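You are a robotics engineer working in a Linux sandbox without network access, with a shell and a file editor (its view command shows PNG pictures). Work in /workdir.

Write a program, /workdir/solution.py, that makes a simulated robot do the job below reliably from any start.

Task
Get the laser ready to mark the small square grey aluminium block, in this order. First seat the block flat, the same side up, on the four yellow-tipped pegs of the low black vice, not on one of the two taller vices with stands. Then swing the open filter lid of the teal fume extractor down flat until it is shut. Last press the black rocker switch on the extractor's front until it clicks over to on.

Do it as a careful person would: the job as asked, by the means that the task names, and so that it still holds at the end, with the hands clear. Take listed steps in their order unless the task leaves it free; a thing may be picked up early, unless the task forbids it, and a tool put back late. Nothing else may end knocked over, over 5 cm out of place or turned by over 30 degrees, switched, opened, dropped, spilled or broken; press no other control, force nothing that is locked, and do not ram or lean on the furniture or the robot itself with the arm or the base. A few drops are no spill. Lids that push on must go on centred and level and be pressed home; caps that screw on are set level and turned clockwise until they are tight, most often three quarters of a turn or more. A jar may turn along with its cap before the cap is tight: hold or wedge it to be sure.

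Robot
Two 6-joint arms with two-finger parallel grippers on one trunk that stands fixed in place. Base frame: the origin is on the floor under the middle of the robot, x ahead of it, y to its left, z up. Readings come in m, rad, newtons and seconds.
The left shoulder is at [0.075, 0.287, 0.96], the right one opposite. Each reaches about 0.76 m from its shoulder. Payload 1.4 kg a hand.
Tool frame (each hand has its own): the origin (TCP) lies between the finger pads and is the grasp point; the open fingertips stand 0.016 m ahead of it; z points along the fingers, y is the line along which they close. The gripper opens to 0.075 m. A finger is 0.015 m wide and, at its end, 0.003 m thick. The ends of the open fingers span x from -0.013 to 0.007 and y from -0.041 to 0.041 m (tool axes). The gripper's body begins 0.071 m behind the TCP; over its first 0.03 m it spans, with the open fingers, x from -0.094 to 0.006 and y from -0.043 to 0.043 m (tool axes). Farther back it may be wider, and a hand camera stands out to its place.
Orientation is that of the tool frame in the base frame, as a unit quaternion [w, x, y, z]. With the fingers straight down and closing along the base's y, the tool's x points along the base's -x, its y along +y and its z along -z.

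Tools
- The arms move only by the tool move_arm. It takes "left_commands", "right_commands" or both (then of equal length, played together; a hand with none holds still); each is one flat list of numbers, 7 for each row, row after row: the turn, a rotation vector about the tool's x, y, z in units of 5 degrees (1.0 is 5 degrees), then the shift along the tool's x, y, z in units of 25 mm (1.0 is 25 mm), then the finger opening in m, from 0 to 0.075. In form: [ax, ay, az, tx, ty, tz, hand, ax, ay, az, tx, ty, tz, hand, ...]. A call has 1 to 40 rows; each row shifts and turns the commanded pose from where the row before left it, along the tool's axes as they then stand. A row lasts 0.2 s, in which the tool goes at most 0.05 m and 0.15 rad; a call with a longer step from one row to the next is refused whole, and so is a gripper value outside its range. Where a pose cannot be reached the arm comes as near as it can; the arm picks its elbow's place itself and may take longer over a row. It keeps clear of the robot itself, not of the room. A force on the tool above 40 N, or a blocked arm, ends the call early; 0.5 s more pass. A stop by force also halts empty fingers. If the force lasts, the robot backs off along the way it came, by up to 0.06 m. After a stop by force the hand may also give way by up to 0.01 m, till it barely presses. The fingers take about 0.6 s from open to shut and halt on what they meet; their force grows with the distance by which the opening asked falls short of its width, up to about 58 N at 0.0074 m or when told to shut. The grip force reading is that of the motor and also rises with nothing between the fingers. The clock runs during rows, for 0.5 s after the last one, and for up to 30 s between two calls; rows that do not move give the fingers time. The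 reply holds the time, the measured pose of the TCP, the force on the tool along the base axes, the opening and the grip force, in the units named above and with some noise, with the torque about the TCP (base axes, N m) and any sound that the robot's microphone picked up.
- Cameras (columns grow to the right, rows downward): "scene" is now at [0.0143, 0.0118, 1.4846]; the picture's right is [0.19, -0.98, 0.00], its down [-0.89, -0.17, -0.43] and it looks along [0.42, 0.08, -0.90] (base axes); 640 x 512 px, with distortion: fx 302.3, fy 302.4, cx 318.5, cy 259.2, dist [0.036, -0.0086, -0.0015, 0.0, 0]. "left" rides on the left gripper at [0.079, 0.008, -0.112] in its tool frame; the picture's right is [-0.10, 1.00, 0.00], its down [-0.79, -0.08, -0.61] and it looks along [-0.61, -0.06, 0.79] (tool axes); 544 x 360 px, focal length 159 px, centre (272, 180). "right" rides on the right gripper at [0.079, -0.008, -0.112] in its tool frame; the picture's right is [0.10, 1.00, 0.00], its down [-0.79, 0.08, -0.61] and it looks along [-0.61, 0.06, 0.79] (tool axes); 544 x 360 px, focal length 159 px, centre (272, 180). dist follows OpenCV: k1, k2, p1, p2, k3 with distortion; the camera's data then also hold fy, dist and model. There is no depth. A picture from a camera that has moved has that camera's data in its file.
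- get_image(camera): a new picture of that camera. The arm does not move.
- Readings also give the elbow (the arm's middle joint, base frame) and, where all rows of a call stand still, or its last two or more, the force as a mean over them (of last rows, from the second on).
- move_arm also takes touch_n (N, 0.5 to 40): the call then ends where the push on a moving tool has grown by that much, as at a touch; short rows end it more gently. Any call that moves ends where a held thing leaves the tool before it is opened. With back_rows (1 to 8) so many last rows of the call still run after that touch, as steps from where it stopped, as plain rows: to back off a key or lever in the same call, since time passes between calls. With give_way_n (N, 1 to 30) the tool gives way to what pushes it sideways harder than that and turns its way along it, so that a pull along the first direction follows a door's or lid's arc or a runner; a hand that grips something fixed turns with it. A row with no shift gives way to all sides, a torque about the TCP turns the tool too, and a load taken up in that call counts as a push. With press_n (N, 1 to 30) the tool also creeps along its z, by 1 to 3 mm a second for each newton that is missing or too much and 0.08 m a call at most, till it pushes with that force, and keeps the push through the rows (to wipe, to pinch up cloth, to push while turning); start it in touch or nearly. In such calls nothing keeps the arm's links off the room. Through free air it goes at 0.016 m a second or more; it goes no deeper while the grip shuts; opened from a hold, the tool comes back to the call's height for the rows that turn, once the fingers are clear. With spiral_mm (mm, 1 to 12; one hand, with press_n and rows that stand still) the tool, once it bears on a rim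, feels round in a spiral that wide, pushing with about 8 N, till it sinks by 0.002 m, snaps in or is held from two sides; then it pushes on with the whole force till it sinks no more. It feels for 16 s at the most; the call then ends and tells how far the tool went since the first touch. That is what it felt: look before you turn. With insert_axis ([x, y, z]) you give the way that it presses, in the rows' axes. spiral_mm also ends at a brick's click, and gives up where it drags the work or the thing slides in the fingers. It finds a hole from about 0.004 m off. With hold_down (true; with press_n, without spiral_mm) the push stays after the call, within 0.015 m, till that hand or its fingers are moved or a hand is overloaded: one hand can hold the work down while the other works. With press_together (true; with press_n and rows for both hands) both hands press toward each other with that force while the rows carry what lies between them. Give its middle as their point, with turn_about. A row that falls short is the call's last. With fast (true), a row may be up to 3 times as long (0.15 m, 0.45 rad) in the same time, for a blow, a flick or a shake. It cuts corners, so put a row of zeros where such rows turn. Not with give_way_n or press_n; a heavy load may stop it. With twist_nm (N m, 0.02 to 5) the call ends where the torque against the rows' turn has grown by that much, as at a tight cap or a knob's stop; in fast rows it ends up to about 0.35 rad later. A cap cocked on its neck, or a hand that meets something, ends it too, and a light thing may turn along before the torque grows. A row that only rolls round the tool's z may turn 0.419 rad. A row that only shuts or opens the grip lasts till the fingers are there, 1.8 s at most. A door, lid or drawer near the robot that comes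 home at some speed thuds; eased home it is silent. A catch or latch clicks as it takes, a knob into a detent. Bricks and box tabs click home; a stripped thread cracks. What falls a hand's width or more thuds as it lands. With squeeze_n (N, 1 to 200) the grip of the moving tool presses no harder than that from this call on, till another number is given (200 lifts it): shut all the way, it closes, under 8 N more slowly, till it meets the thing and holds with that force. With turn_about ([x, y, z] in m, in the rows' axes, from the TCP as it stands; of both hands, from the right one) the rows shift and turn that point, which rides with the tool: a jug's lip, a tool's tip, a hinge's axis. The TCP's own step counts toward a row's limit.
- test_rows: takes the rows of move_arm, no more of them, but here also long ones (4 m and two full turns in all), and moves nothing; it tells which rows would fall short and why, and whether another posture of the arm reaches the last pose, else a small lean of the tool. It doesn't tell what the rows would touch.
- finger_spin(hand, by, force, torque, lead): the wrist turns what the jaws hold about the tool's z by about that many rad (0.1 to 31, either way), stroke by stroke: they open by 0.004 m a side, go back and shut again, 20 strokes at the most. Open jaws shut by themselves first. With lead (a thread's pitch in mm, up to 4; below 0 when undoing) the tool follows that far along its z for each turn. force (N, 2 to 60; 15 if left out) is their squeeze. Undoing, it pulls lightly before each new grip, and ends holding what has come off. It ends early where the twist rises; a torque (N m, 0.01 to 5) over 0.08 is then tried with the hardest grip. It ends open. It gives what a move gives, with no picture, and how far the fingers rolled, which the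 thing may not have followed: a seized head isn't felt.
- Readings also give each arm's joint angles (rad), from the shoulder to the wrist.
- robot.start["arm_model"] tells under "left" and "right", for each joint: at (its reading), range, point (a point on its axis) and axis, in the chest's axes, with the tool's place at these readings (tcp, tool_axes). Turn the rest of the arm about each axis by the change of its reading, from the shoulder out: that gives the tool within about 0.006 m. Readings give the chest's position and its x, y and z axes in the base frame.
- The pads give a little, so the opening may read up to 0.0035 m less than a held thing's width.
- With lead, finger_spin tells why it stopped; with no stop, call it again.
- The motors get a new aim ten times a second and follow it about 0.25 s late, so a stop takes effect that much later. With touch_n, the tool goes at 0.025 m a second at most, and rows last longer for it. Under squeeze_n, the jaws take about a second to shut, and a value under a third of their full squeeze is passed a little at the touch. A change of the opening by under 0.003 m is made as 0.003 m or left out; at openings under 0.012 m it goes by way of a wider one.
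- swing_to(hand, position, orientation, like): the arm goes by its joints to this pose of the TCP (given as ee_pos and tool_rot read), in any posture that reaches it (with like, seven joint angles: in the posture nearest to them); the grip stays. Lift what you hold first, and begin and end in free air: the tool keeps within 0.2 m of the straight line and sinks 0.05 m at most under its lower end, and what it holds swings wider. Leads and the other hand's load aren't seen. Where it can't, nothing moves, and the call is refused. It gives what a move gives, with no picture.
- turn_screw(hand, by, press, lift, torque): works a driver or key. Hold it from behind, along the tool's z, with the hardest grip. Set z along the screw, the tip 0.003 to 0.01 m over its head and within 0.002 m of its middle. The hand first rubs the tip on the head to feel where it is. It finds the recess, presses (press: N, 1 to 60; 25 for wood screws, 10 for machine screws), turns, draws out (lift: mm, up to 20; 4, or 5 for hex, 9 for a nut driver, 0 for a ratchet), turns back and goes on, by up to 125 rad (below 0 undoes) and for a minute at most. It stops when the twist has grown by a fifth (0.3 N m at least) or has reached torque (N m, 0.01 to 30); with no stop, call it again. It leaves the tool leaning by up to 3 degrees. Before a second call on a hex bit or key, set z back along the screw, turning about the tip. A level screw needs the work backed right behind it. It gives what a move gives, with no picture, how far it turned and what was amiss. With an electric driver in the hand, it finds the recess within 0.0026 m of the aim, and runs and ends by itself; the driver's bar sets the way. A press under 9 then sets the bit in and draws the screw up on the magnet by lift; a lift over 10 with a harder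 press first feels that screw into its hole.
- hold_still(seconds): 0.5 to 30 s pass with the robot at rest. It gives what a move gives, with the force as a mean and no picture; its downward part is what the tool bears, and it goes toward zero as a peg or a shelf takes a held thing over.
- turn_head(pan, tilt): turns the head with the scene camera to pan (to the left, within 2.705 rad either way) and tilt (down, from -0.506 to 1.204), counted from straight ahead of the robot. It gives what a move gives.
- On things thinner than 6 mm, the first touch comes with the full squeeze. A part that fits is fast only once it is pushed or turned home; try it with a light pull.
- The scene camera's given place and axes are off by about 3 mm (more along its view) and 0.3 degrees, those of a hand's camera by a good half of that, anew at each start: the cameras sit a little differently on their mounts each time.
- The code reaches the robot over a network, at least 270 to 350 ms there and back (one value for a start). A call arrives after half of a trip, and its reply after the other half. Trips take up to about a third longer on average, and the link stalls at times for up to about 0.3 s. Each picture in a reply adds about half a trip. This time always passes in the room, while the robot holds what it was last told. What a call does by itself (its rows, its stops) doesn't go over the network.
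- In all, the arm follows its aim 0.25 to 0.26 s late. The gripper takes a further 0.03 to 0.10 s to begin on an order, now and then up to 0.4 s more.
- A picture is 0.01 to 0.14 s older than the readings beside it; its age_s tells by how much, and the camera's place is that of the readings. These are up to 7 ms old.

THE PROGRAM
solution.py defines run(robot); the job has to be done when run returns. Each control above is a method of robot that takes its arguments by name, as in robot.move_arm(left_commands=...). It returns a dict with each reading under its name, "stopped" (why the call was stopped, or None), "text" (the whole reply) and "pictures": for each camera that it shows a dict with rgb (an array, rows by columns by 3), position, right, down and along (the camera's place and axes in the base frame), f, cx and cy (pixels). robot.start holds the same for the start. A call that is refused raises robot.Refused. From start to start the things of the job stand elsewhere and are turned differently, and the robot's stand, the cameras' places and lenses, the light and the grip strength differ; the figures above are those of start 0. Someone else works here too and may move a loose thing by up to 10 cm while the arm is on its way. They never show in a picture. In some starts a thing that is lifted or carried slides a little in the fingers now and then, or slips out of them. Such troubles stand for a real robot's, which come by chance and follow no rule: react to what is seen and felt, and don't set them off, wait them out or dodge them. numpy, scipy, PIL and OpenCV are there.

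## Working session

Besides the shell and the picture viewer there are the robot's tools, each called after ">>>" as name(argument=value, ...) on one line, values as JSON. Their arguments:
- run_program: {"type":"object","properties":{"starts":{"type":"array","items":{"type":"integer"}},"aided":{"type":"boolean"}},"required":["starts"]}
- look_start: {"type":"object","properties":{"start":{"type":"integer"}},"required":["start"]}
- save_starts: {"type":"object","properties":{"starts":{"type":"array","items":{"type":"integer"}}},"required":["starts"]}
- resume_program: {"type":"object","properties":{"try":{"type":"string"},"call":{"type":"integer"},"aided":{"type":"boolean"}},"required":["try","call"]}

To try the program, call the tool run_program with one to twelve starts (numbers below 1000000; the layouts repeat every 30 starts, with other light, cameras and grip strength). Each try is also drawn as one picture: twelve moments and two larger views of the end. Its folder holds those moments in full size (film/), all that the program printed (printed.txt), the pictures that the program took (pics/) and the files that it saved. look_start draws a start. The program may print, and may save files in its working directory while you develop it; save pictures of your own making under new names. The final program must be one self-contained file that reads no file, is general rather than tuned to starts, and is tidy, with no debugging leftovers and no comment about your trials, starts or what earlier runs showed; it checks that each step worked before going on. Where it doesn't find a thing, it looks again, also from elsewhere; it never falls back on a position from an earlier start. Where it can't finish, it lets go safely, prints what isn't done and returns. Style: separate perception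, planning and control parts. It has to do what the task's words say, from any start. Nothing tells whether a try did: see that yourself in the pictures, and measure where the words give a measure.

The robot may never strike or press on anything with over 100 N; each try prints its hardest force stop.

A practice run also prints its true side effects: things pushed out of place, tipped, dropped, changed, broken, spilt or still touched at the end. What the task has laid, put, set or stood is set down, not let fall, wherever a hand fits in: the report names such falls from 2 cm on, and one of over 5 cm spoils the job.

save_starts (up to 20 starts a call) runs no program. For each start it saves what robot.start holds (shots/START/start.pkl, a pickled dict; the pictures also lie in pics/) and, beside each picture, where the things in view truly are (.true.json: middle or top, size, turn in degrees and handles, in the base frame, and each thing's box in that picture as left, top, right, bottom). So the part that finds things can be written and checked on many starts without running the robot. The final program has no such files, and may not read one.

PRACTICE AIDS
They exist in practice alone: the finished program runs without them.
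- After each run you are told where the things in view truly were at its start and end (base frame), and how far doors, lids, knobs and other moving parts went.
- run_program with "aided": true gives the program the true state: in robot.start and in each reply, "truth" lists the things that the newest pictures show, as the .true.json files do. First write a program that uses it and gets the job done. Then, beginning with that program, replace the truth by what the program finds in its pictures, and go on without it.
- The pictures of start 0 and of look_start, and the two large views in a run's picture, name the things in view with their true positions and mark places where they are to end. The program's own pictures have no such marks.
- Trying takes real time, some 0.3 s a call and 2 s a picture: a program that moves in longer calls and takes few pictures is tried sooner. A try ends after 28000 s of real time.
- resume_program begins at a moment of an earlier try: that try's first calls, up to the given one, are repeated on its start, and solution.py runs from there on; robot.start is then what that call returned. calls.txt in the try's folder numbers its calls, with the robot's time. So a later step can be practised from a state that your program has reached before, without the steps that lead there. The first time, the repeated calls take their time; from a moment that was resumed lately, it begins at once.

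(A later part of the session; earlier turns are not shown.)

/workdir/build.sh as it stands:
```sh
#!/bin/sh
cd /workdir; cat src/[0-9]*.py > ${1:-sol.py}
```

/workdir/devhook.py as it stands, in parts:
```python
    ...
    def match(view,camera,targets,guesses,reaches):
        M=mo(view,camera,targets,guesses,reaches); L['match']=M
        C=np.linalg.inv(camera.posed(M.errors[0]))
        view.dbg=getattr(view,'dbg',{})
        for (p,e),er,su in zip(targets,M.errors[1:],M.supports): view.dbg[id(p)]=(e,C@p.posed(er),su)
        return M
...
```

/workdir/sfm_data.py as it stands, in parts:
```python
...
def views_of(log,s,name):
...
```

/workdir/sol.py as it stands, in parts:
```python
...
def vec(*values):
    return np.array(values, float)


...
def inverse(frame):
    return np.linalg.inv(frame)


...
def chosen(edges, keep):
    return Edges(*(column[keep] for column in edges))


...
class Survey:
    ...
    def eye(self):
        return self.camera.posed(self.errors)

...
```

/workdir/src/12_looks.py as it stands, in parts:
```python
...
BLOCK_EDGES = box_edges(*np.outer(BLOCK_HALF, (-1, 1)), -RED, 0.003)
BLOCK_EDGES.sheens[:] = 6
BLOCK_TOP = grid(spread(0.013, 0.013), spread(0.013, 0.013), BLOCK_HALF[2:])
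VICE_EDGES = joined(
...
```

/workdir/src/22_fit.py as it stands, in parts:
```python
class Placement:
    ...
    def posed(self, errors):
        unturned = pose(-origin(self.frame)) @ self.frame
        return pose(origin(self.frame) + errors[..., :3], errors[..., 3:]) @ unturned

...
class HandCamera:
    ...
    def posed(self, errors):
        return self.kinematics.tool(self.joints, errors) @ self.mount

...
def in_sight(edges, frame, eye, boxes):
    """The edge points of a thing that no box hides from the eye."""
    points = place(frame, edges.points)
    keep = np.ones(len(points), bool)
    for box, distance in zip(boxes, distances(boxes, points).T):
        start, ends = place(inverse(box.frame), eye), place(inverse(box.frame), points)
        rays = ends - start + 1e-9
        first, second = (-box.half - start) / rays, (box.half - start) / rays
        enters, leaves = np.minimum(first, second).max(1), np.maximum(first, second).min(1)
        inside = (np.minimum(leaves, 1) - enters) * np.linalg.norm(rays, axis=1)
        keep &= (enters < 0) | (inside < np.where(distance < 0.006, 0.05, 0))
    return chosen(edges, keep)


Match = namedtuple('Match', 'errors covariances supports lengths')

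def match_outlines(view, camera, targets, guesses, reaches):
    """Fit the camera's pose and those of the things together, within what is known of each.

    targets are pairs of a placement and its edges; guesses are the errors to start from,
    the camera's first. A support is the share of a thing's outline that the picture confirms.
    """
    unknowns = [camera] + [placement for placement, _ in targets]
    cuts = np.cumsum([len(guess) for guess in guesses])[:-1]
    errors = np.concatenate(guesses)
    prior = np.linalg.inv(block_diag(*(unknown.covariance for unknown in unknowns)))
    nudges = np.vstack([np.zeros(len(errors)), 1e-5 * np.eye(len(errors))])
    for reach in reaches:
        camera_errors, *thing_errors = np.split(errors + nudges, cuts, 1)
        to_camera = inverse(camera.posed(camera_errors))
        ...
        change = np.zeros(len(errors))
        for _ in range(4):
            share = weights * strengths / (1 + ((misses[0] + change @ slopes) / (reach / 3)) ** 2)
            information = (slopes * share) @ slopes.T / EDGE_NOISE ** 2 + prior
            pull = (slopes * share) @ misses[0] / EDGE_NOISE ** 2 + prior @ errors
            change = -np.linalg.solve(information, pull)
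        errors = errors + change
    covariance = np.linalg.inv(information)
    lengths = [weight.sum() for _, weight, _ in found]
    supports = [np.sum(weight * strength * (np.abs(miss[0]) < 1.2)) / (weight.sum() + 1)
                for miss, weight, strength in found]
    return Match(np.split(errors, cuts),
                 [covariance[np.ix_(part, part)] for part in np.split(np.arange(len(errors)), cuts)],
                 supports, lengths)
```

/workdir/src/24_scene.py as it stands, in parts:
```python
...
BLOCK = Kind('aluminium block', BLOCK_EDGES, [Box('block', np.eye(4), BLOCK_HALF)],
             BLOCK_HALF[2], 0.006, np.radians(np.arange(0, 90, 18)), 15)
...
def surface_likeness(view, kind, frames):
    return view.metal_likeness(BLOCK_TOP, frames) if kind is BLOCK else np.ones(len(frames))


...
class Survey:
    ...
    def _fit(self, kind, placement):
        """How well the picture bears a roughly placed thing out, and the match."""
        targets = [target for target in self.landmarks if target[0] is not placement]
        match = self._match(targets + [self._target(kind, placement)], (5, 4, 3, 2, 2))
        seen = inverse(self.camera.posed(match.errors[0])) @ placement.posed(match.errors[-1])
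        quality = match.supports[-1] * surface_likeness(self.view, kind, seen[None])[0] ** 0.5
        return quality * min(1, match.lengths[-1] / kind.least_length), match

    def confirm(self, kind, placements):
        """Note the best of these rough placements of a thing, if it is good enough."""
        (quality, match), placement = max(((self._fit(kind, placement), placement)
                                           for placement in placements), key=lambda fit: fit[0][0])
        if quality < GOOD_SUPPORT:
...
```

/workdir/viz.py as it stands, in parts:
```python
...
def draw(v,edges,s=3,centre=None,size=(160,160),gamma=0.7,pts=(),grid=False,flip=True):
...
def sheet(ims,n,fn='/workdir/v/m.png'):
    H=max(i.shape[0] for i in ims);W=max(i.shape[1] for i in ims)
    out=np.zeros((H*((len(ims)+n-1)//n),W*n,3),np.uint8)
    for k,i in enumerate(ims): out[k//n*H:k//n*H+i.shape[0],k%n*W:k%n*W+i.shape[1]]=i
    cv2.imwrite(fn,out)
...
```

View /workdir/start0/pics/000_scene.png

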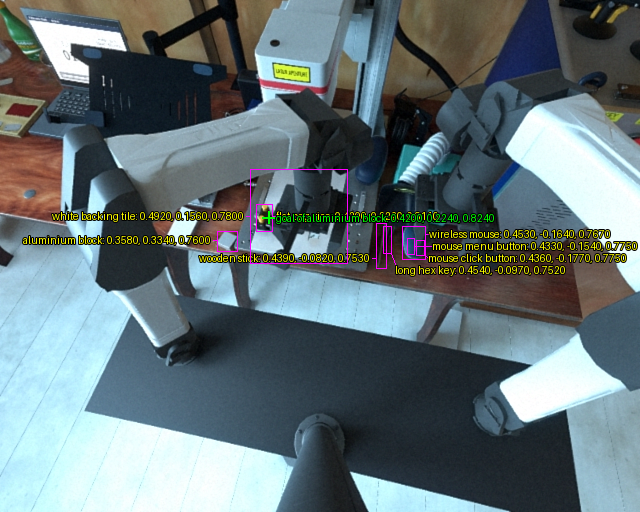

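```bash
cd /workdir; cat viz.py fits.py; ls runs runs/007_start0 runs/007_start0/pics; cat runs/007_start0/printed.txt | head -120
```

```text
from sfm_data import *
def load_posed():
    V=load_all(); R,p,*_=pickle.load(open('/workdir/sfm.pkl','rb'))
    if os.path.exists('/workdir/sfm_align.pkl'):
        s,A,t=pickle.load(open('/workdir/sfm_align.pkl','rb')); R=A@R; p=s*p@A.T+t
    for v,a,b in zip(V,R,p): v['R0'],v['p0']=v['R'],v['p']; v['R'],v['p']=a,b
    return V
def box_edges(c,size,yaw=0,R=None):
    R=Rz(yaw) if R is None else R
    P=np.array([[x,y,z] for x in(-1,1) for y in(-1,1) for z in(-1,1)])*np.array(size)/2@R.T+c
    return [(P[i],P[j]) for i in range(8) for j in range(i+1,8) if bin(i^j).count('1')==1]
def aabb(lo,hi): lo=np.array(lo);hi=np.array(hi); return box_edges((lo+hi)/2,hi-lo)
def circle(c,r,n=24):
    P=[np.array(c)+r*np.array([np.cos(a),np.sin(a),0]) for a in np.linspace(0,2*np.pi,n+1)]; return list(zip(P[:-1],P[1:]))
def draw(v,edges,s=3,centre=None,size=(160,160),gamma=0.7,pts=(),grid=False,flip=True):
    H,W=v['rgb'].shape[:2]
    if centre is None: x0,y0,size=0,0,(W,H)
    else:
        c=proj(v,centre)[0][0] if len(centre)==3 else centre; x0=int(c[0]-size[0]/2); y0=int(c[1]-size[1]/2)
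    sg=-1 if(v['cam']!='scene' and flip) else 1
    ox=(size[0]*s-1)/2-sg*s*(x0+(size[0]-1)/2); oy=(size[1]*s-1)/2-sg*s*(y0+(size[1]-1)/2)
    im=cv2.warpAffine((255*(v['rgb'][...,::-1]/255.)**gamma).astype(np.uint8),np.array([[sg*s,0,ox],[0,sg*s,oy]],float),(int(size[0]*s),int(size[1]*s)),flags=cv2.INTER_CUBIC)
    T=lambda u:np.clip(u*sg*s+[ox,oy],-1e4,1e4)
    for e in edges:
        col=e[2] if len(e)>2 else (255,0,255)
        u,z=proj(v,np.linspace(e[0],e[1],12)); u=(T(u)*16).astype(int)
        for k in range(11):
            if z[k]>0.02 and z[k+1]>0.02: cv2.line(im,tuple(u[k]),tuple(u[k+1]),col,1,cv2.LINE_AA,4)
    for P in pts:
        u,z=proj(v,P[:3])
        if z[0]>0.02: cv2.circle(im,tuple((T(u[0])*16).astype(int)),32,(0,0,255),-1,cv2.LINE_AA,4)
    if grid:
        for x in range(-(-x0//grid)*grid,x0+size[0],grid):
            X=int(T(np.array([x,0]))[0]); cv2.line(im,(X,0),(X,8),(0,255,255)); cv2.putText(im,str(x),(X-12,20),0,0.38,(0,255,255))
            for y in range(-(-y0//grid)*grid,y0+size[1],grid): cv2.drawMarker(im,tuple(T(np.array([x,y])).astype(int)),(0,255,255),cv2.MARKER_CROSS,5)
        for y in range(-(-y0//grid)*grid,y0+size[1],grid):
            Y=int(T(np.array([0,y]))[1]); cv2.putText(im,str(y),(2,Y+4),0,0.38,(0,255,255))
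    cv2.putText(im,v['id'],(4,im.shape[0]-6),0,0.5,(0,255,0)); return im
def sheet(ims,n,fn='/workdir/v/m.png'):
    H=max(i.shape[0] for i in ims);W=max(i.shape[1] for i in ims)
    out=np.zeros((H*((len(ims)+n-1)//n),W*n,3),np.uint8)
    for k,i in enumerate(ims): out[k//n*H:k//n*H+i.shape[0],k%n*W:k%n*W+i.shape[1]]=i
    cv2.imwrite(fn,out)
def tri(V,obs):
    A=np.zeros((3,3));b=np.zeros(3)
    for i,u in obs.items():
        v=V[i]; d=v['R']@np.r_[norm(v,u)[0],1]; d/=np.linalg.norm(d); P=(np.eye(3)-np.outer(d,d))*(0.15 if v['cam']=='scene' else 1); A+=P; b+=P@v['p']
    X=np.linalg.solve(A,b); return X,[round(float(np.linalg.norm(proj(V[i],X)[0][0]-u)),1) for i,u in obs.items()]
# fits.py RUN idx.. [-s scale] [-c w,h (crop about fingertips)] [-n cols] [-r raw]
from dv import *
import sys
a=sys.argv[1:]; opt={'-s':'1.5','-c':None,'-n':'2','-r':'0'}
for k in list(opt):
    if k in a: i=a.index(k); opt[k]=a[i+1]; del a[i:i+2]
ims=[]; args=[]
run=None
for x in a:
    if ':' in x: run,x=x.split(':')
    elif run is None: run=x; continue
    args.append((run,x))
for run,i in args:
    d=glob.glob(f'runs/{int(run):03d}_*')[0]; log=pickle.load(open(d+'/log.pkl','rb')); F={f[0]:f for f in pickle.load(open(d+'/fits.pkl','rb'))}
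    (c,p),=log[int(i)]['pictures'].items(); w=View(p); w.id=run+':'+i; w.cam=c; items=[]
    if i in F and opt['-r']=='0': w.clear=F[i][2]; items=[(Edges(*e),Fr) for e,Fr,s in F[i][3]]
    crop=None
    if opt['-c']:
        v=list(map(int,opt['-c'].split(','))); crop=((272,150) if len(v)==2 else v[2:],v[:2])
    ims.append(overlay(w,items,float(opt['-s']),crop))
sheet(ims,min(len(ims),int(opt['-n'])))
runs:
002_start1
004_start0
005_start0
006_start15
007_start0

runs/007_start0:
calls.txt
film
film.png
fits.pkl
log.pkl
pics
printed.txt
solution.py

runs/007_start0/pics:
000_left.json
000_left.png
000_right.json
000_right.png
000_scene.json
000_scene.png
002_scene.json
002_scene.png
007_scene.json
007_scene.png
009_scene.json
009_scene.png
011_left.json
011_left.png
014_left.json
014_left.png
017_left.json
017_left.png
020_left.json
020_left.png
022_left.json
022_left.png
025_left.json
025_left.png
028_left.json
028_left.png
031_left.json
031_left.png
038_left.json
038_left.png
041_left.json
041_left.png
043_left.json
043_left.png
-> get_bearings cpu 0.5
-> find_station cpu 0.5
       ok  laser station sup 0.80 len 162 at [497.8 153.9 750. ] yaw 0.1 tilt 0.0 | truth off [ 5.8 -2.1] yaw 0.1
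<- find_station 
-> rest cpu 1.7
     route 3 room [39.5 66.3]
   3 l rows 31 tool [ 321.4  393.2 1058.8] lag [-1.4 -2.2 -1.1] [ 0.3  0.4 -0.2] F [-3.1, -1.4, -1.9] w 74.9/0N
-> rest cpu 2.8
     route 1 room [66. 60.]
   4 r rows 7 tool [ 333.8 -251.5 1058.1] lag [-1.3  0.5 -1.5] [0.  0.4 0.3] F [2.0, 1.4, 2.6] w 74.9/0N
-> find_station cpu 2.9
       ok  laser station sup 0.87 len 384 at [497.2 153.2 750. ] yaw 0.0 tilt 0.0 | truth off [ 5.2 -2.8] yaw 0.0
<- find_station 
   8 PIC scene oriented True sup [0.87] len [385.] corr [ 0.  -0.   1.9] [-0.   0.1 -0.1]
       ok  fume extractor sup 0.92 len 33 at [ 535.2 -166.1  750. ] yaw -4.5 tilt 0.0 | truth off [ 6.2 -3.1]
       ok  low vice sup 0.93 len 33 at [424.9 220.8 838. ] yaw -0.4 tilt 0.0 | truth off [ 4.9 -3.2] yaw -0.4
       ok  aluminium block sup 0.59 len 17 at [365.  340.9 760. ] yaw -7.8 tilt 0.0 | truth off [7.  6.9] yaw 7.2
-> seat_block cpu 5.4
-> pick_up cpu 5.5
-> inspect cpu 5.5
     route 1 room [66.2 39.4]
   9 l rows 9 tool [337.3 341.8 898.7] lag [-0.8  1.1 -1.3] [-0.2  0.6 -0.4] F [3.6, 0.5, 1.9] w 74.9/0N
  10 PIC hand oriented True sup [0.79 0.68] len [312.  20.] corr [ 1.9 -2.2 -5.7] [ 2.  -2.4  1.3]
       NO  aluminium block sup 0.34 len 35 at [364.9 341.1 760. ] yaw -10.9 tilt 0.0 | truth off [6.9 7.1] yaw 4.1
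       ok  aluminium block sup 0.96 len 35 at [362.8 331.1 760. ] yaw 75.1 tilt 0.0 | truth off [ 4.8 -2.9] yaw 0.1
<- inspect True
Grip(cost=np.float64(5.449791448145807), side=np.int64(0), pitch=np.float64(0.6981317007977318), opening=0.064)
     route 1 room [40.9 16.9]
  11 l rows 16 tool [355.9 311.1 812.5] lag [-1.4 -0.4 -0.4] [0.2 0.4 0.3] F [-1.5, 1.9, 1.1] w 64.0/0N
  12 PIC hand oriented True sup [0.79 0.  ] len [62.  0.] corr [ 1.  -1.8  0.6] [0.5 0.3 0.1]
       NO  aluminium block sup 0.08 len 30 at [361.4 331.7 760. ] yaw 74.9 tilt 0.0 | truth off [-78.6 -40.3] yaw -2.1
       NO  aluminium block sup 0.50 len 66 at [355.1 236.  794. ] yaw 0.4 tilt 0.0 | truth off [ -84.9 -136. ] yaw 13.4
  13 l rows 3 tool [361.8 316.  792.7] lag [ 2.4 -2.8  1.5] [ 0.4  0.5 -0.2] F [-0.6, -0.3, 1.3] w 64.0/0N
  14 l rows 1 tool [358.4 318.4 790.7] lag [ 1.5 -3.   1.1] [ 0.7  0.6 -0.3] F [2.1, -2.2, 2.2] w 64.0/0N
     settled [-1.1 -0.4 -0.6] [0.2 0.1 0.1]
  15 PIC hand oriented True sup [0.84 0.  ] len [61.  0.] corr [ 0.4 -0.1  0.2] [-0.1 -0.   0.1]
       NO  aluminium block sup 0.14 len 27 at [361.4 330.1 759.9] yaw 74.8 tilt 0.0 | truth off [-78.6 -41.9] yaw -2.2
       NO  aluminium block sup 0.40 len 22 at [376.6 439.8 760.1] yaw 35.6 tilt 0.0 | truth off [-63.4  67.8] yaw -41.4
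  16 l rows 5 tool [362.2 326.4 770.5] lag [ 2.6 -2.9  1. ] [ 0.4  0.5 -0.3] F [-0.9, -1.2, 2.2] w 64.0/0N
     settled [ 0.7  0.3 -0.1] [-0.2 -0.  -0.2]
  17 PIC hand oriented True sup [0.77 0.  ] len [55.  0.] corr [ 0.3 -0.1  0.3] [-0.  -0.2 -0. ]
       NO  aluminium block sup 0.06 len 23 at [362.3 331.1 760. ] yaw 75.0 tilt 0.0 | truth off [-77.7 -40.9] yaw -2.0
       NO  aluminium block sup 0.41 len 14 at [353.3 436.7 760. ] yaw 22.8 tilt 0.0 | truth off [-86.7  64.7] yaw 35.8
  18 l rows 3 tool [362.4 326.9 769.8] lag [ 2.8 -2.2  0.2] [ 0.5  0.5 -0.3] F [-1.9, -0.1, 2.3] w 0.0/44N
  19 PIC hand oriented True sup [0.66 0.  ] len [68.  0.] corr [0.3 0.2 0.4] [-0.1  0.1 -0.1]
  20 l rows 4 tool [357.6 315.3 798. ] lag [-2.3  0.5 -5.2] [-0.6  0.3  0.5] F [0.1, 0.9, -1.9] w 0.0/45N
  21 PIC hand oriented True sup [0.73 0.  ] len [70.  0.] corr [-1.1  0.6 -0.4] [0.1 0.2 0.2]
<- pick_up 
-> put_down cpu 8.3
     route 2 room [ 2.6 12.1]
  22 l rows 16 tool [422.5 221.3 879.2] lag [2.  0.9 3.6] [-0.3 -0.4 -0.4] F [0.5, 0.9, 1.0] w 0.0/44N
  23 PIC hand oriented True sup [0.79 0.71] len [172.  26.] corr [ 0.2  2.1 -0.1] [-0.  -0.2  0.6]
       ok  low vice sup 0.79 len 86 at [424.6 220.3 837.9] yaw 0.3 tilt 0.0 | truth off [ 4.6 -3.7] yaw 0.3
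  24 l rows 2 tool [422.  218.7 868.9] lag [ 1.8 -0.2  3.4] [ 0.1 -0.2 -0. ] F [1.8, 0.8, 1.0] w 0.0/44N
  25 l rows 1 tool [420.  220.  865.9] lag [ 0.9 -0.4  3. ] [ 0.3 -0.2  0. ] F [-0.3, 0.7, 1.6] w 0.0/44N
     settled [-0.5  0.4  0.1] [ 0.1 -0.1 -0.1]
  26 PIC hand oriented True sup [0.77 0.72] len [173.  26.] corr [-0.8  0.1 -0.4] [-0.  -0.1  0. ]
       ok  low vice sup 0.82 len 84 at [424.9 220.2 837.9] yaw 0.4 tilt 0.0 | truth off [ 4.9 -3.8] yaw 0.4
  27 l rows 1 tool [419.8 219.9 863.5] lag [ 0.7 -0.   3.6] [ 0.5 -0.3  0.1] F [-0.6, -0.2, 2.5] w 0.0/45N
  28 l rows 1 tool [419.2 220.4 861.4] lag [-1.3  0.6  0.5] [0.2 0.2 0.2] F [-4.3, 2.6, -0.7] w 0.0/45N
  29 l rows 1 tool [420.1 219.4 861.9] lag [-2.   1.  -1.3] [0.  0.3 0.2] F [-2.0, 0.5, -0.1] w 0.0/44N
  30 l rows 1 tool [421.1 219.5 863. ] lag [-1.6  1.3 -2.5] [0.1 0.4 0.2] F [-1.4, 1.0, -0.5] w 0.0/44N
     settled [ 0.4 -0.  -0.8] [-0.1  0.  -0. ]
  31 l rows 3 tool [424.1 218.6 860.9] lag [2.  0.  3.7] [ 0.1 -0.4  0.1] F [1.2, -0.5, 1.8] w 0.0/45N
  32 PIC hand oriented True sup [0.77 0.72] len [164.  25.] corr [ 0.6 -0.6  0.7] [-0.2 -0.1 -0.1]
       ok  low vice sup 0.79 len 86 at [424.9 220.4 837.9] yaw 0.4 tilt 0.0 | truth off [ 4.9 -3.6] yaw 0.4
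  33 l rows 3 tool [424.7 217.9 861.6] lag [1.7 0.2 3.3] [ 0.1 -0.3  0.1] F [-0.7, 0.1, 1.9] w 56.6/0N
  34 PIC hand oriented True sup [0.8  0.72] len [164.  25.] corr [-0.3  0.2 -0.4] [ 0.1 -0.   0.1]
       ok  low vice sup 0.79 len 86 at [424.9 220.4 837.9] yaw 0.4 tilt 0.0 | truth off [ 4.9 -3.6] yaw 0.4
  35 l rows 5 tool [405.1 217.6 902. ] lag [-1.6 -0.1 -6.5] [0.1 0.7 0.2] F [1.2, 0.5, -2.3] w 56.6/0N
  36 PIC hand oriented True sup [0.82 0.73] len [190.  25.] corr [-0.1  0.7 -1.1] [ 0.1  0.1 -0.1]
       ok  low vice sup 0.81 len 78 at [424.7 220.5 837.8] yaw 0.1 tilt 0.1 | truth off [ 4.7 -3.5] yaw 0.1
-> rest cpu 9.7
     route 1 room [ 5.6 63.6]
  37 l rows 12 tool [321.8 394.1 994.6] lag [-0.4 -1.4 -5. ] [ 0.   0.6 -0.2] F [0.4, -0.4, -1.1] w 56.6/0N
END cpu 9.8
```

```bash
cd /workdir; python - <<'E'
import re
p='src/22_fit.py'; s=open(p).read()
s=s.replace('''    """The edge points of a thing that no box hides from the eye."""''','''    """The edges of a thing; the points that a box hides from the eye count for nothing."""''')
s=s.replace('''    return chosen(edges, keep)


Match''','''    return edges._replace(runs=edges.runs * keep[:, None])


Match''')
open(p,'w').write(s)
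E
./build.sh; python t20.py 2>&1 | tail -80
```

```text
s0:0:scene     or 1 vis 0.8 q 0.69 len 16 err   0.9 yaw   4.1 false 0.45  t 0.9
s0:0:left      or 1 vis 1.0 q 0.73 len 31 err   1.7 yaw  -1.6 false 0.60 [-141.  119.   35.] t 0.7
s1:0:scene     or 1 vis 0.0 q 0.67 len 14 err  78.9 yaw  -2.4 false 0.67 [-142.  121.   35.] t 0.8
s1:0:left      or 1 vis 1.0 q 0.75 len 20 err   0.6 yaw  -0.1 false 0.47  t 0.7
s2:0:scene     or 1 vis 1.0 q 0.69 len 20 err   0.9 yaw   3.1 false 0.60 [-148.  -86.   44.] t 0.9
s2:0:left      or 1 vis 1.0 q 0.72 len 22 err   1.8 yaw  -2.0 false 0.50  t 0.7
s3:0:scene     or 1 vis 0.0 q 0.76 len 14 err 323.2 yaw -39.1 false 0.76 [-146.  -85.   44.] t 0.8
s3:0:left      or 1 vis 1.0 q 0.94 len 31 err   1.7 yaw   1.4 false 0.59 [-141.  120.   35.] t 0.7
s4:0:scene     or 1 vis 0.0 q 0.65 len 13 err 309.6 yaw -12.0 false 0.65 [-147.  -87.   44.] t 0.9
s4:0:left      or 1 vis 1.0 q 0.76 len 24 err   1.5 yaw   3.3 false 0.63 [-149.   55.   44.] t 0.8
s5:0:scene     or 1 vis 0.0 q 0.68 len 14 err 134.7 yaw  -9.1 false 0.68 [-145.   79.   44.] t 0.9
s5:0:left      or 1 vis 1.0 q 0.80 len 27 err   2.5 yaw   1.7 false 0.49  t 0.7
s6:0:scene     or 1 vis 0.0 q 0.74 len 19 err 300.4 yaw  23.8 false 0.74 [-147.  -86.   44.] t 0.9
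s6:0:left      or 1 vis 1.0 q 0.77 len 29 err   2.3 yaw  -1.7 false 0.64 [-140.  120.   35.] t 0.7
s7:0:scene     or 1 vis 1.0 q 0.65 len 25 err   0.8 yaw  -0.0 false 0.63 [-141.  123.   35.] t 0.9
s7:0:left      or 1 vis 0.7 q 0.80 len 19 err   2.0 yaw  -0.5 false 0.54 [-145.  104.   44.] t 0.7
s8:0:scene     or 1 vis 1.0 q 0.65 len 23 err   0.2 yaw  -0.2 false 0.60 [-146.  -86.   44.] t 0.8
s8:0:left      or 1 vis 0.4 q 0.70 len 17 err   2.4 yaw  -2.7 false 0.47  t 0.7
s9:0:scene     or 1 vis 1.0 q 0.66 len 20 err   0.6 yaw  -1.8 false 0.65 [-142.  124.   35.] t 0.8
s9:0:left      or 1 vis 1.0 q 0.85 len 22 err   1.2 yaw   3.2 false 0.41  t 0.7
s10:0:scene    or 1 vis 0.1 q 0.56 len 21 err 108.3 yaw   2.9 false 0.56 [-139.  123.   35.] t 0.8
s10:0:left     or 1 vis 1.0 q 0.76 len 31 err   2.2 yaw  -1.7 false 0.60 [-139.  118.   35.] t 0.7
s11:0:scene    or 1 vis 0.1 q 0.58 len 24 err 109.4 yaw -10.7 false 0.58 [-140.  123.   35.] t 0.8
s11:0:left     or 1 vis 1.0 q 0.84 len 33 err   2.1 yaw   0.7 false 0.65 [-142.  117.   35.] t 0.7
s12:0:scene    or 1 vis 1.0 q 0.69 len 21 err   0.9 yaw  -0.2 false 0.60 [-149.  -87.   44.] t 0.8
s12:0:left     or 1 vis 1.0 q 0.82 len 22 err   2.0 yaw  -0.8 false 0.62 [-151.   78.   44.] t 0.7
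s13:0:scene    or 1 vis 0.0 q 0.68 len 12 err 329.9 yaw  -7.0 false 0.68 [-148.  -85.   44.] t 0.8
s13:0:left     or 1 vis 1.0 q 0.76 len 26 err   1.9 yaw   3.3 false 0.60 [-143.  120.   35.] t 0.7
s14:0:scene    or 1 vis 1.0 q 0.71 len 17 err   2.0 yaw   7.2 false 0.62 [-145.  -88.   44.] t 0.8
s14:0:left     or 1 vis 0.4 q 0.51 len 29 err 201.4 yaw -16.4 false 0.51 [-145.   90.   44.] t 0.7
s15:0:scene    or 1 vis 0.0 q 0.61 len 19 err  97.5 yaw -23.3 false 0.61 [-140.  124.   35.] t 0.8
s15:0:left     or 1 vis 1.0 q 0.87 len 33 err   2.0 yaw   0.8 false 0.61 [-141.  118.   35.] t 0.7
s16:0:scene    or 1 vis 1.0 q 0.61 len 21 err   0.9 yaw  -3.5 false 0.61 [-145.  -87.   44.] t 0.8
s16:0:left     or 1 vis 1.0 q 0.81 len 26 err   2.0 yaw   0.9 false 0.57 [-147.   91.   44.] t 0.7
s17:0:scene    or 1 vis 0.0 q 0.59 len 20 err 110.2 yaw  17.3 false 0.59 [-140.  123.   35.] t 0.8
s17:0:left     or 1 vis 1.0 q 0.73 len 34 err   1.9 yaw  -6.4 false 0.59 [-142.  119.   35.] t 0.7
s18:0:scene    or 1 vis 1.0 q 0.74 len 28 err   0.2 yaw   2.1 false 0.64 [-140.  124.   35.] t 0.8
s18:0:left     or 1 vis 1.0 q 0.81 len 33 err   0.6 yaw   0.4 false 0.46  t 0.7
s19:0:scene    or 1 vis 1.0 q 0.67 len 20 err   0.9 yaw   0.3 false 0.60 [-140.  122.   35.] t 0.8
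s19:0:left     or 1 vis 1.0 q 0.77 len 24 err   1.1 yaw  -2.8 false 0.55 [-145.   92.   44.] t 0.8
s20:0:scene    or 1 vis 0.0 q 0.37 len 10 err 110.4 yaw  30.2 false 0.37  t 0.9
s20:0:left     or 1 vis 1.0 q 0.88 len 24 err   1.8 yaw  -3.8 false 0.63 [-149.   72.   44.] t 0.7
s21:0:scene    or 1 vis 0.0 q 0.53 len 17 err 164.1 yaw  42.9 false 0.53 [-145.   78.   44.] t 0.9
s21:0:left     or 1 vis 1.0 q 0.84 len 30 err   2.0 yaw   1.8 false 0.62 [-142.  117.   35.] t 0.7
s22:0:scene    or 1 vis 1.0 q 0.74 len 16 err   0.7 yaw   2.5 false 0.60 [-147.  -87.   44.] t 0.9
s22:0:left     or 1 vis 1.0 q 0.81 len 26 err   0.8 yaw  -0.2 false 0.54 [-141.  135.   35.] t 0.7
s23:0:scene    or 1 vis 1.0 q 0.89 len 21 err   0.6 yaw   1.6 false 0.61 [-142.  122.   35.] t 0.9
s23:0:left     or 1 vis 1.0 q 0.89 len 19 err   0.2 yaw  -0.1 false 0.51 [-147.   92.   44.] t 0.7
s24:0:scene    or 1 vis 0.7 q 0.86 len 17 err 273.8 yaw  -3.1 false 0.86 [-146.  -86.   44.] t 0.8
s24:0:left     or 1 vis 1.0 q 0.74 len 22 err   1.2 yaw  -2.6 false 0.58 [-142.  120.   35.] t 0.7
s25:0:scene    or 1 vis 1.0 q 0.78 len 20 err   0.9 yaw   1.3 false 0.61 [-141.  123.   35.] t 0.8
s25:0:left     or 1 vis 1.0 q 0.91 len 24 err   1.4 yaw   1.1 false 0.48  t 0.8
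s26:0:scene    or 1 vis 0.1 q 0.42 len 11 err 310.6 yaw   5.5 false 0.42  t 0.9
s26:0:left     or 1 vis 1.0 q 0.79 len 21 err   3.3 yaw  -9.2 false 0.52 [-152.  -83.   44.] t 0.7
s27:0:scene    or 1 vis 0.0 q 0.60 len 19 err  79.5 yaw  -2.3 false 0.60 [-139.  125.   35.] t 0.9
s27:0:left     or 1 vis 1.0 q 0.80 len 27 err   1.3 yaw   1.2 false 0.67 [-143.  118.   35.] t 0.7
s28:0:scene    or 1 vis 1.0 q 0.66 len 21 err   1.5 yaw  -2.5 false 0.53 [-140.  123.   35.] t 0.9
s28:0:left     or 1 vis 0.0 q 0.43 len 17 err 198.3 yaw   9.2 false 0.43  t 0.7
s29:0:scene    or 1 vis 1.0 q 0.71 len 21 err   0.6 yaw  -0.3 false 0.66 [-142.  123.   35.] t 0.8
s29:0:left     or 1 vis 0.3 q 0.52 len 11 err   3.1 yaw   1.4 false 0.44  t 0.7
007:6:scene    or 1 vis 1.0 q 0.68 len 24 err   0.3 yaw  -2.0 false 0.65 [-145.  -86.   44.] t 0.8
007:8:scene    or 1 vis 1.0 q 0.73 len 23 err   0.2 yaw   2.5 false 0.64 [-146.  -86.   44.] t 0.8
007:10:left    or 1 vis 1.0 q 0.97 len 44 err   0.1 yaw  -0.0 false 0.41  t 0.7
007:12:left    or 1 vis 0.7 q 0.81 len 35 err   2.1 yaw   1.0 false 0.69 [-142.   62.   44.] t 0.7
007:15:left    or 1 vis 0.3 q 0.80 len 17 err   3.2 yaw  -7.8 false 0.56 [-53. 255.  10.] t 0.8
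007:17:left    or 1 vis 0.1 q 0.51 len 26 err  91.9 yaw   5.7 false 0.51 [-131.  263.   10.] t 0.7
007:19:left    or 1 vis 1.0 q 0.78 len 29 err   4.8 yaw   0.9 false 0.51 [-72. 260.  10.] t 0.8
007:21:left    or 1 vis 1.0 q 0.88 len 34 err   3.0 yaw   1.8 false 0.49  t 0.8
007:23:left    or 1 vis 1.0 q 0.78 len 71 err   0.2 yaw  -0.6 false 0.40  t 0.8
007:26:left    or 1 vis 1.0 q 0.86 len 70 err   0.1 yaw  -0.6 false 0.19  t 0.8
007:32:left    or 1 vis 1.0 q 0.82 len 73 err   0.3 yaw  -0.6 false 0.23  t 0.8
007:34:left    or 1 vis 1.0 q 0.77 len 73 err   0.3 yaw  -0.7 false 0.34  t 0.8
007:36:left    or 1 vis 1.0 q 0.82 len 63 err   0.5 yaw  -0.6 false 0.28  t 0.8
```

```bash
cd /workdir; cat > t21.py <<'E'
from dv import *
def things(s,c): return json.load(open(f'shots/{s}/pics/000_{c}.true.json'))['things']
ims=[]
for s,c in [(2,'scene'),(7,'scene'),(9,'scene'),(16,'scene'),(24,'scene'),(29,'scene'),(0,'left'),(4,'left'),(11,'left'),(17,'left'),(26,'left'),(27,'left')]:
    st=pickle.load(open(f'shots/{s}/start.pkl','rb'))
    v=[v for v in views_of([st],s,f's{s}') if v['cam']==c][0]
    ims.append(draw(v,[],s=3,centre=np.array([0.39,0.26,0.77]),size=(150,110),gamma=1))
sheet(ims,3)
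E
python t21.py
```

```text
(no output)
```

View /workdir/v/m.png

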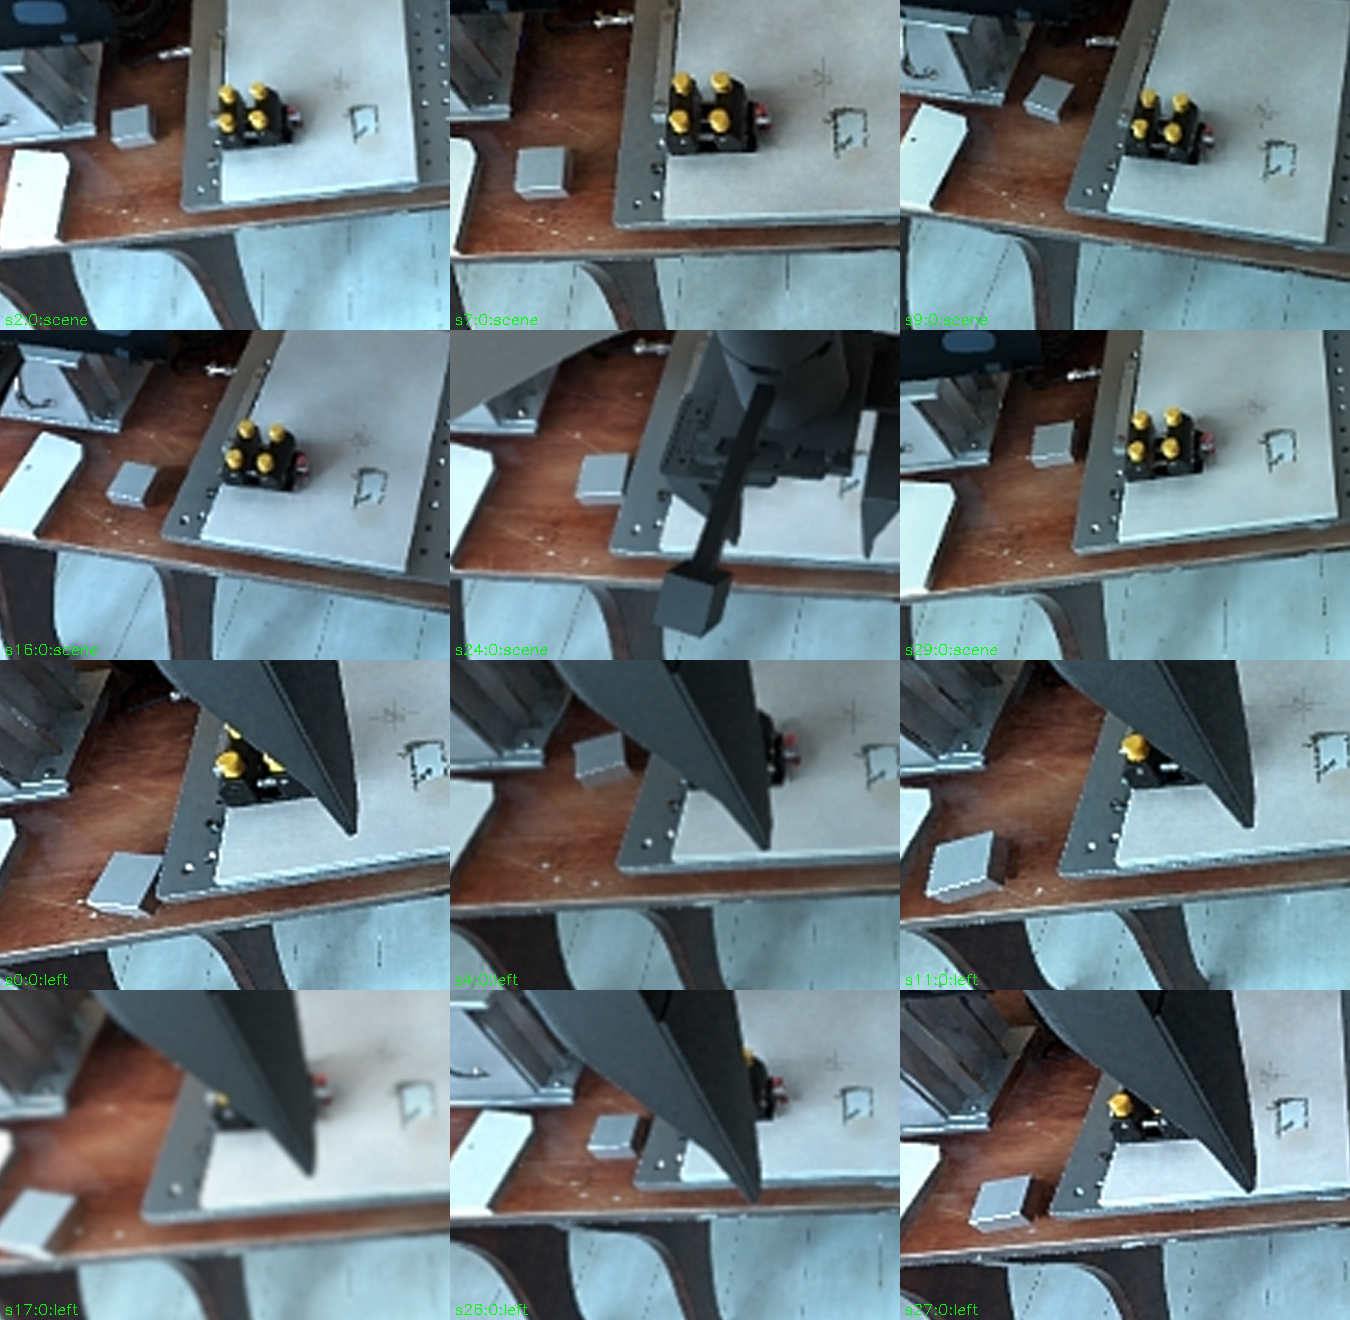

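```bash
cd /workdir; python - <<'E'
p='src/22_fit.py'; s=open(p).read()
s=s.replace("Match = namedtuple('Match', 'errors covariances supports lengths')","""class Match(namedtuple('Match', 'errors covariances hits weights')):
    \"\"\"For each thing's edge points: how much picture they stand for, and how much of that
    confirms them.\"\"\"

    @property
    def lengths(self):
        return [weight.sum() for weight in self.weights]

    @property
    def supports(self):
        return [hit.sum() / (weight.sum() + 1) for hit, weight in zip(self.hits, self.weights)]""")
s=s.replace("""    lengths = [weight.sum() for _, weight, _ in found]
    supports = [np.sum(weight * strength * (np.abs(miss[0]) < 1.2)) / (weight.sum() + 1)
                for miss, weight, strength in found]
    return Match(np.split(errors, cuts),
                 [covariance[np.ix_(part, part)] for part in np.split(np.arange(len(errors)), cuts)],
                 supports, lengths)""","""    return Match(np.split(errors, cuts),
                 [covariance[np.ix_(part, part)] for part in np.split(np.arange(len(errors)), cuts)],
                 [weight * strength * (np.abs(miss[0]) < 1.2) for miss, weight, strength in found],
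                 [weight for _, weight, _ in found])""")
s=s.replace("""    the camera's first. A support is the share of a thing's outline that the picture confirms.
""","""    the camera's first.
""")
open(p,'w').write(s)
p='src/24_scene.py'; s=open(p).read()
s=s.replace("""        seen = inverse(self.camera.posed(match.errors[0])) @ placement.posed(match.errors[-1])
        quality = match.supports[-1] * surface_likeness(self.view, kind, seen[None])[0] ** 0.5
        return quality * min(1, match.lengths[-1] / kind.least_length), match
""","""        quality = match.supports[-1]
        if kind is BLOCK:
            seen = inverse(self.camera.posed(match.errors[0])) @ placement.posed(match.errors[-1])
            sides = (BLOCK_SIDES @ match.hits[-1] + 0.4) / (BLOCK_SIDES @ match.weights[-1] + 0.5)
            quality = np.sqrt(quality * sides.min() * surface_likeness(self.view, kind, seen[None])[0])
        return quality * min(1, match.lengths[-1] / kind.least_length), match
""")
open(p,'w').write(s)
p='src/12_looks.py'; s=open(p).read()
s=s.replace("BLOCK_TOP =","BLOCK_SIDES = vec((1, 0, 0), (0, 1, 0), (-1, 0, 0), (0, -1, 0)) @ BLOCK_EDGES.points.T > 0.0199\nBLOCK_TOP =")
open(p,'w').write(s)
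E
./build.sh; python t20.py 2>&1 | tail -80
```

```text
s0:0:scene     or 1 vis 0.8 q 0.69 len 16 err   0.9 yaw   4.1 false 0.34  t 0.9
s0:0:left      or 1 vis 1.0 q 0.68 len 31 err   1.7 yaw  -1.6 false 0.38  t 0.7
s1:0:scene     or 1 vis 0.0 q 0.38 len 13 err  77.1 yaw   2.8 false 0.38  t 0.8
s1:0:left      or 1 vis 1.0 q 0.70 len 20 err   0.6 yaw  -0.1 false 0.44  t 0.7
s2:0:scene     or 1 vis 1.0 q 0.65 len 20 err   0.9 yaw   3.1 false 0.41  t 0.8
s2:0:left      or 1 vis 1.0 q 0.67 len 22 err   1.8 yaw  -2.0 false 0.46  t 0.6
s3:0:scene     or 1 vis 0.0 q 0.59 len 14 err 323.2 yaw -39.1 false 0.59 [-146.  -85.   44.] t 0.8
s3:0:left      or 1 vis 1.0 q 0.92 len 31 err   1.7 yaw   1.4 false 0.39  t 0.7
s4:0:scene     or 1 vis 0.0 q 0.54 len 13 err 309.6 yaw -12.0 false 0.54 [-147.  -87.   44.] t 0.8
s4:0:left      or 1 vis 1.0 q 0.70 len 24 err   1.5 yaw   3.3 false 0.36  t 0.7
s5:0:scene     or 1 vis 0.0 q 0.49 len 14 err 134.7 yaw  -9.1 false 0.49  t 0.9
s5:0:left      or 1 vis 1.0 q 0.73 len 27 err   2.5 yaw   1.7 false 0.23  t 0.7
s6:0:scene     or 1 vis 0.0 q 0.49 len 19 err 300.4 yaw  23.8 false 0.49  t 0.9
s6:0:left      or 1 vis 1.0 q 0.65 len 29 err   2.3 yaw  -1.7 false 0.38  t 0.7
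s7:0:scene     or 1 vis 1.0 q 0.60 len 25 err   0.8 yaw  -0.0 false 0.44  t 0.9
s7:0:left      or 1 vis 0.7 q 0.73 len 19 err   2.0 yaw  -0.5 false 0.39  t 0.7
s8:0:scene     or 1 vis 1.0 q 0.61 len 23 err   0.2 yaw  -0.2 false 0.38  t 0.8
s8:0:left      or 1 vis 0.4 q 0.66 len 17 err   2.4 yaw  -2.7 false 0.32  t 0.7
s9:0:scene     or 1 vis 1.0 q 0.60 len 20 err   0.6 yaw  -1.8 false 0.48  t 0.8
s9:0:left      or 1 vis 1.0 q 0.81 len 22 err   1.2 yaw   3.2 false 0.34  t 0.7
s10:0:scene    or 1 vis 0.1 q 0.41 len 21 err 108.3 yaw   2.9 false 0.41  t 0.8
s10:0:left     or 1 vis 1.0 q 0.69 len 31 err   2.2 yaw  -1.7 false 0.31  t 0.7
s11:0:scene    or 1 vis 0.1 q 0.47 len 10 err   8.3 yaw  18.8 false 0.47  t 0.9
s11:0:left     or 1 vis 1.0 q 0.81 len 33 err   2.1 yaw   0.7 false 0.40  t 0.7
s12:0:scene    or 1 vis 1.0 q 0.67 len 21 err   0.9 yaw  -0.2 false 0.34  t 0.8
s12:0:left     or 1 vis 1.0 q 0.76 len 22 err   2.0 yaw  -0.8 false 0.42  t 0.7
s13:0:scene    or 1 vis 0.0 q 0.66 len 12 err 329.9 yaw  -7.0 false 0.66 [-148.  -85.   44.] t 0.8
s13:0:left     or 1 vis 1.0 q 0.68 len 26 err   1.9 yaw   3.3 false 0.45  t 0.7
s14:0:scene    or 1 vis 1.0 q 0.66 len 17 err   2.0 yaw   7.2 false 0.39  t 0.8
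s14:0:left     or 1 vis 0.4 q 0.45 len 27 err 182.8 yaw -13.8 false 0.45  t 0.8
s15:0:scene    or 1 vis 0.0 q 0.52 len 19 err  97.5 yaw -23.3 false 0.52 [-140.  124.   35.] t 0.9
s15:0:left     or 1 vis 1.0 q 0.78 len 33 err   2.0 yaw   0.8 false 0.37  t 0.8
s16:0:scene    or 1 vis 1.0 q 0.54 len 21 err   0.9 yaw  -3.5 false 0.42  t 0.8
s16:0:left     or 1 vis 1.0 q 0.72 len 26 err   2.0 yaw   0.9 false 0.36  t 0.8
s17:0:scene    or 1 vis 0.0 q 0.38 len  7 err 379.4 yaw  15.3 false 0.38  t 0.9
s17:0:left     or 1 vis 1.0 q 0.52 len 34 err   1.9 yaw  -6.4 false 0.31  t 0.7
s18:0:scene    or 1 vis 1.0 q 0.66 len 28 err   0.2 yaw   2.1 false 0.43  t 0.8
s18:0:left     or 1 vis 1.0 q 0.68 len 33 err   0.6 yaw   0.4 false 0.22  t 0.8
s19:0:scene    or 1 vis 1.0 q 0.63 len 20 err   0.9 yaw   0.3 false 0.45  t 0.9
s19:0:left     or 1 vis 1.0 q 0.70 len 24 err   1.1 yaw  -2.8 false 0.30  t 0.8
s20:0:scene    or 1 vis 0.0 q 0.32 len  9 err 118.4 yaw  22.4 false 0.32  t 0.9
s20:0:left     or 1 vis 1.0 q 0.78 len 24 err   1.8 yaw  -3.8 false 0.44  t 0.8
s21:0:scene    or 1 vis 0.0 q 0.45 len 11 err 114.5 yaw -38.0 false 0.45  t 0.9
s21:0:left     or 1 vis 1.0 q 0.75 len 30 err   2.0 yaw   1.8 false 0.30  t 0.7
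s22:0:scene    or 1 vis 1.0 q 0.65 len 16 err   0.7 yaw   2.5 false 0.34  t 0.9
s22:0:left     or 1 vis 1.0 q 0.74 len 26 err   0.8 yaw  -0.2 false 0.45  t 0.8
s23:0:scene    or 1 vis 1.0 q 0.87 len 21 err   0.6 yaw   1.6 false 0.41  t 0.9
s23:0:left     or 1 vis 1.0 q 0.89 len 19 err   0.2 yaw  -0.1 false 0.35  t 0.8
s24:0:scene    or 1 vis 0.7 q 0.75 len 17 err 273.8 yaw  -3.1 false 0.75 [-146.  -86.   44.] t 0.9
s24:0:left     or 1 vis 1.0 q 0.65 len 22 err   1.2 yaw  -2.6 false 0.35  t 0.8
s25:0:scene    or 1 vis 1.0 q 0.69 len 20 err   0.9 yaw   1.3 false 0.47  t 0.9
s25:0:left     or 1 vis 1.0 q 0.90 len 24 err   1.4 yaw   1.1 false 0.45  t 0.8
s26:0:scene    or 1 vis 0.1 q 0.32 len  8 err   6.0 yaw  11.6 false 0.31  t 0.8
s26:0:left     or 1 vis 1.0 q 0.75 len 21 err   3.3 yaw  -9.2 false 0.33  t 0.8
s27:0:scene    or 1 vis 0.0 q 0.54 len 19 err  79.5 yaw  -2.3 false 0.54 [-139.  125.   35.] t 0.9
s27:0:left     or 1 vis 1.0 q 0.74 len 27 err   1.3 yaw   1.2 false 0.41  t 0.7
s28:0:scene    or 1 vis 1.0 q 0.59 len 21 err   1.5 yaw  -2.5 false 0.36  t 0.8
s28:0:left     or 1 vis 0.0 q 0.33 len  6 err 154.7 yaw   9.8 false 0.33  t 0.7
s29:0:scene    or 1 vis 1.0 q 0.67 len 21 err   0.6 yaw  -0.3 false 0.43  t 0.8
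s29:0:left     or 1 vis 0.3 q 0.50 len 11 err   3.1 yaw   1.4 false 0.36  t 0.8
007:6:scene    or 1 vis 1.0 q 0.61 len 24 err   0.3 yaw  -2.0 false 0.46  t 0.8
007:8:scene    or 1 vis 1.0 q 0.70 len 23 err   0.2 yaw   2.5 false 0.41  t 0.9
007:10:left    or 1 vis 1.0 q 0.97 len 44 err   0.1 yaw  -0.0 false 0.37  t 0.7
007:12:left    or 1 vis 0.7 q 0.77 len 37 err   3.1 yaw   3.9 false 0.33  t 0.8
007:15:left    or 1 vis 0.3 q 0.79 len 17 err   3.2 yaw  -7.8 false 0.51 [-50. 224.  10.] t 0.7
007:17:left    or 1 vis 0.1 q 0.28 len 39 err  71.3 yaw  20.4 false 0.28  t 0.7
007:19:left    or 1 vis 1.0 q 0.68 len 29 err   4.8 yaw   0.9 false 0.51 [-72. 260.  10.] t 0.8
007:21:left    or 1 vis 1.0 q 0.86 len 34 err   3.0 yaw   1.8 false 0.43  t 0.8
007:23:left    or 1 vis 1.0 q 0.65 len 71 err   0.2 yaw  -0.6 false 0.18  t 0.7
007:26:left    or 1 vis 1.0 q 0.79 len 70 err   0.1 yaw  -0.6 false 0.15  t 0.7
007:32:left    or 1 vis 1.0 q 0.76 len 73 err   0.3 yaw  -0.6 false 0.24  t 0.7
007:34:left    or 1 vis 1.0 q 0.66 len 73 err   0.3 yaw  -0.7 false 0.21  t 0.7
007:36:left    or 1 vis 1.0 q 0.73 len 63 err   0.5 yaw  -0.6 false 0.21  t 0.7
```

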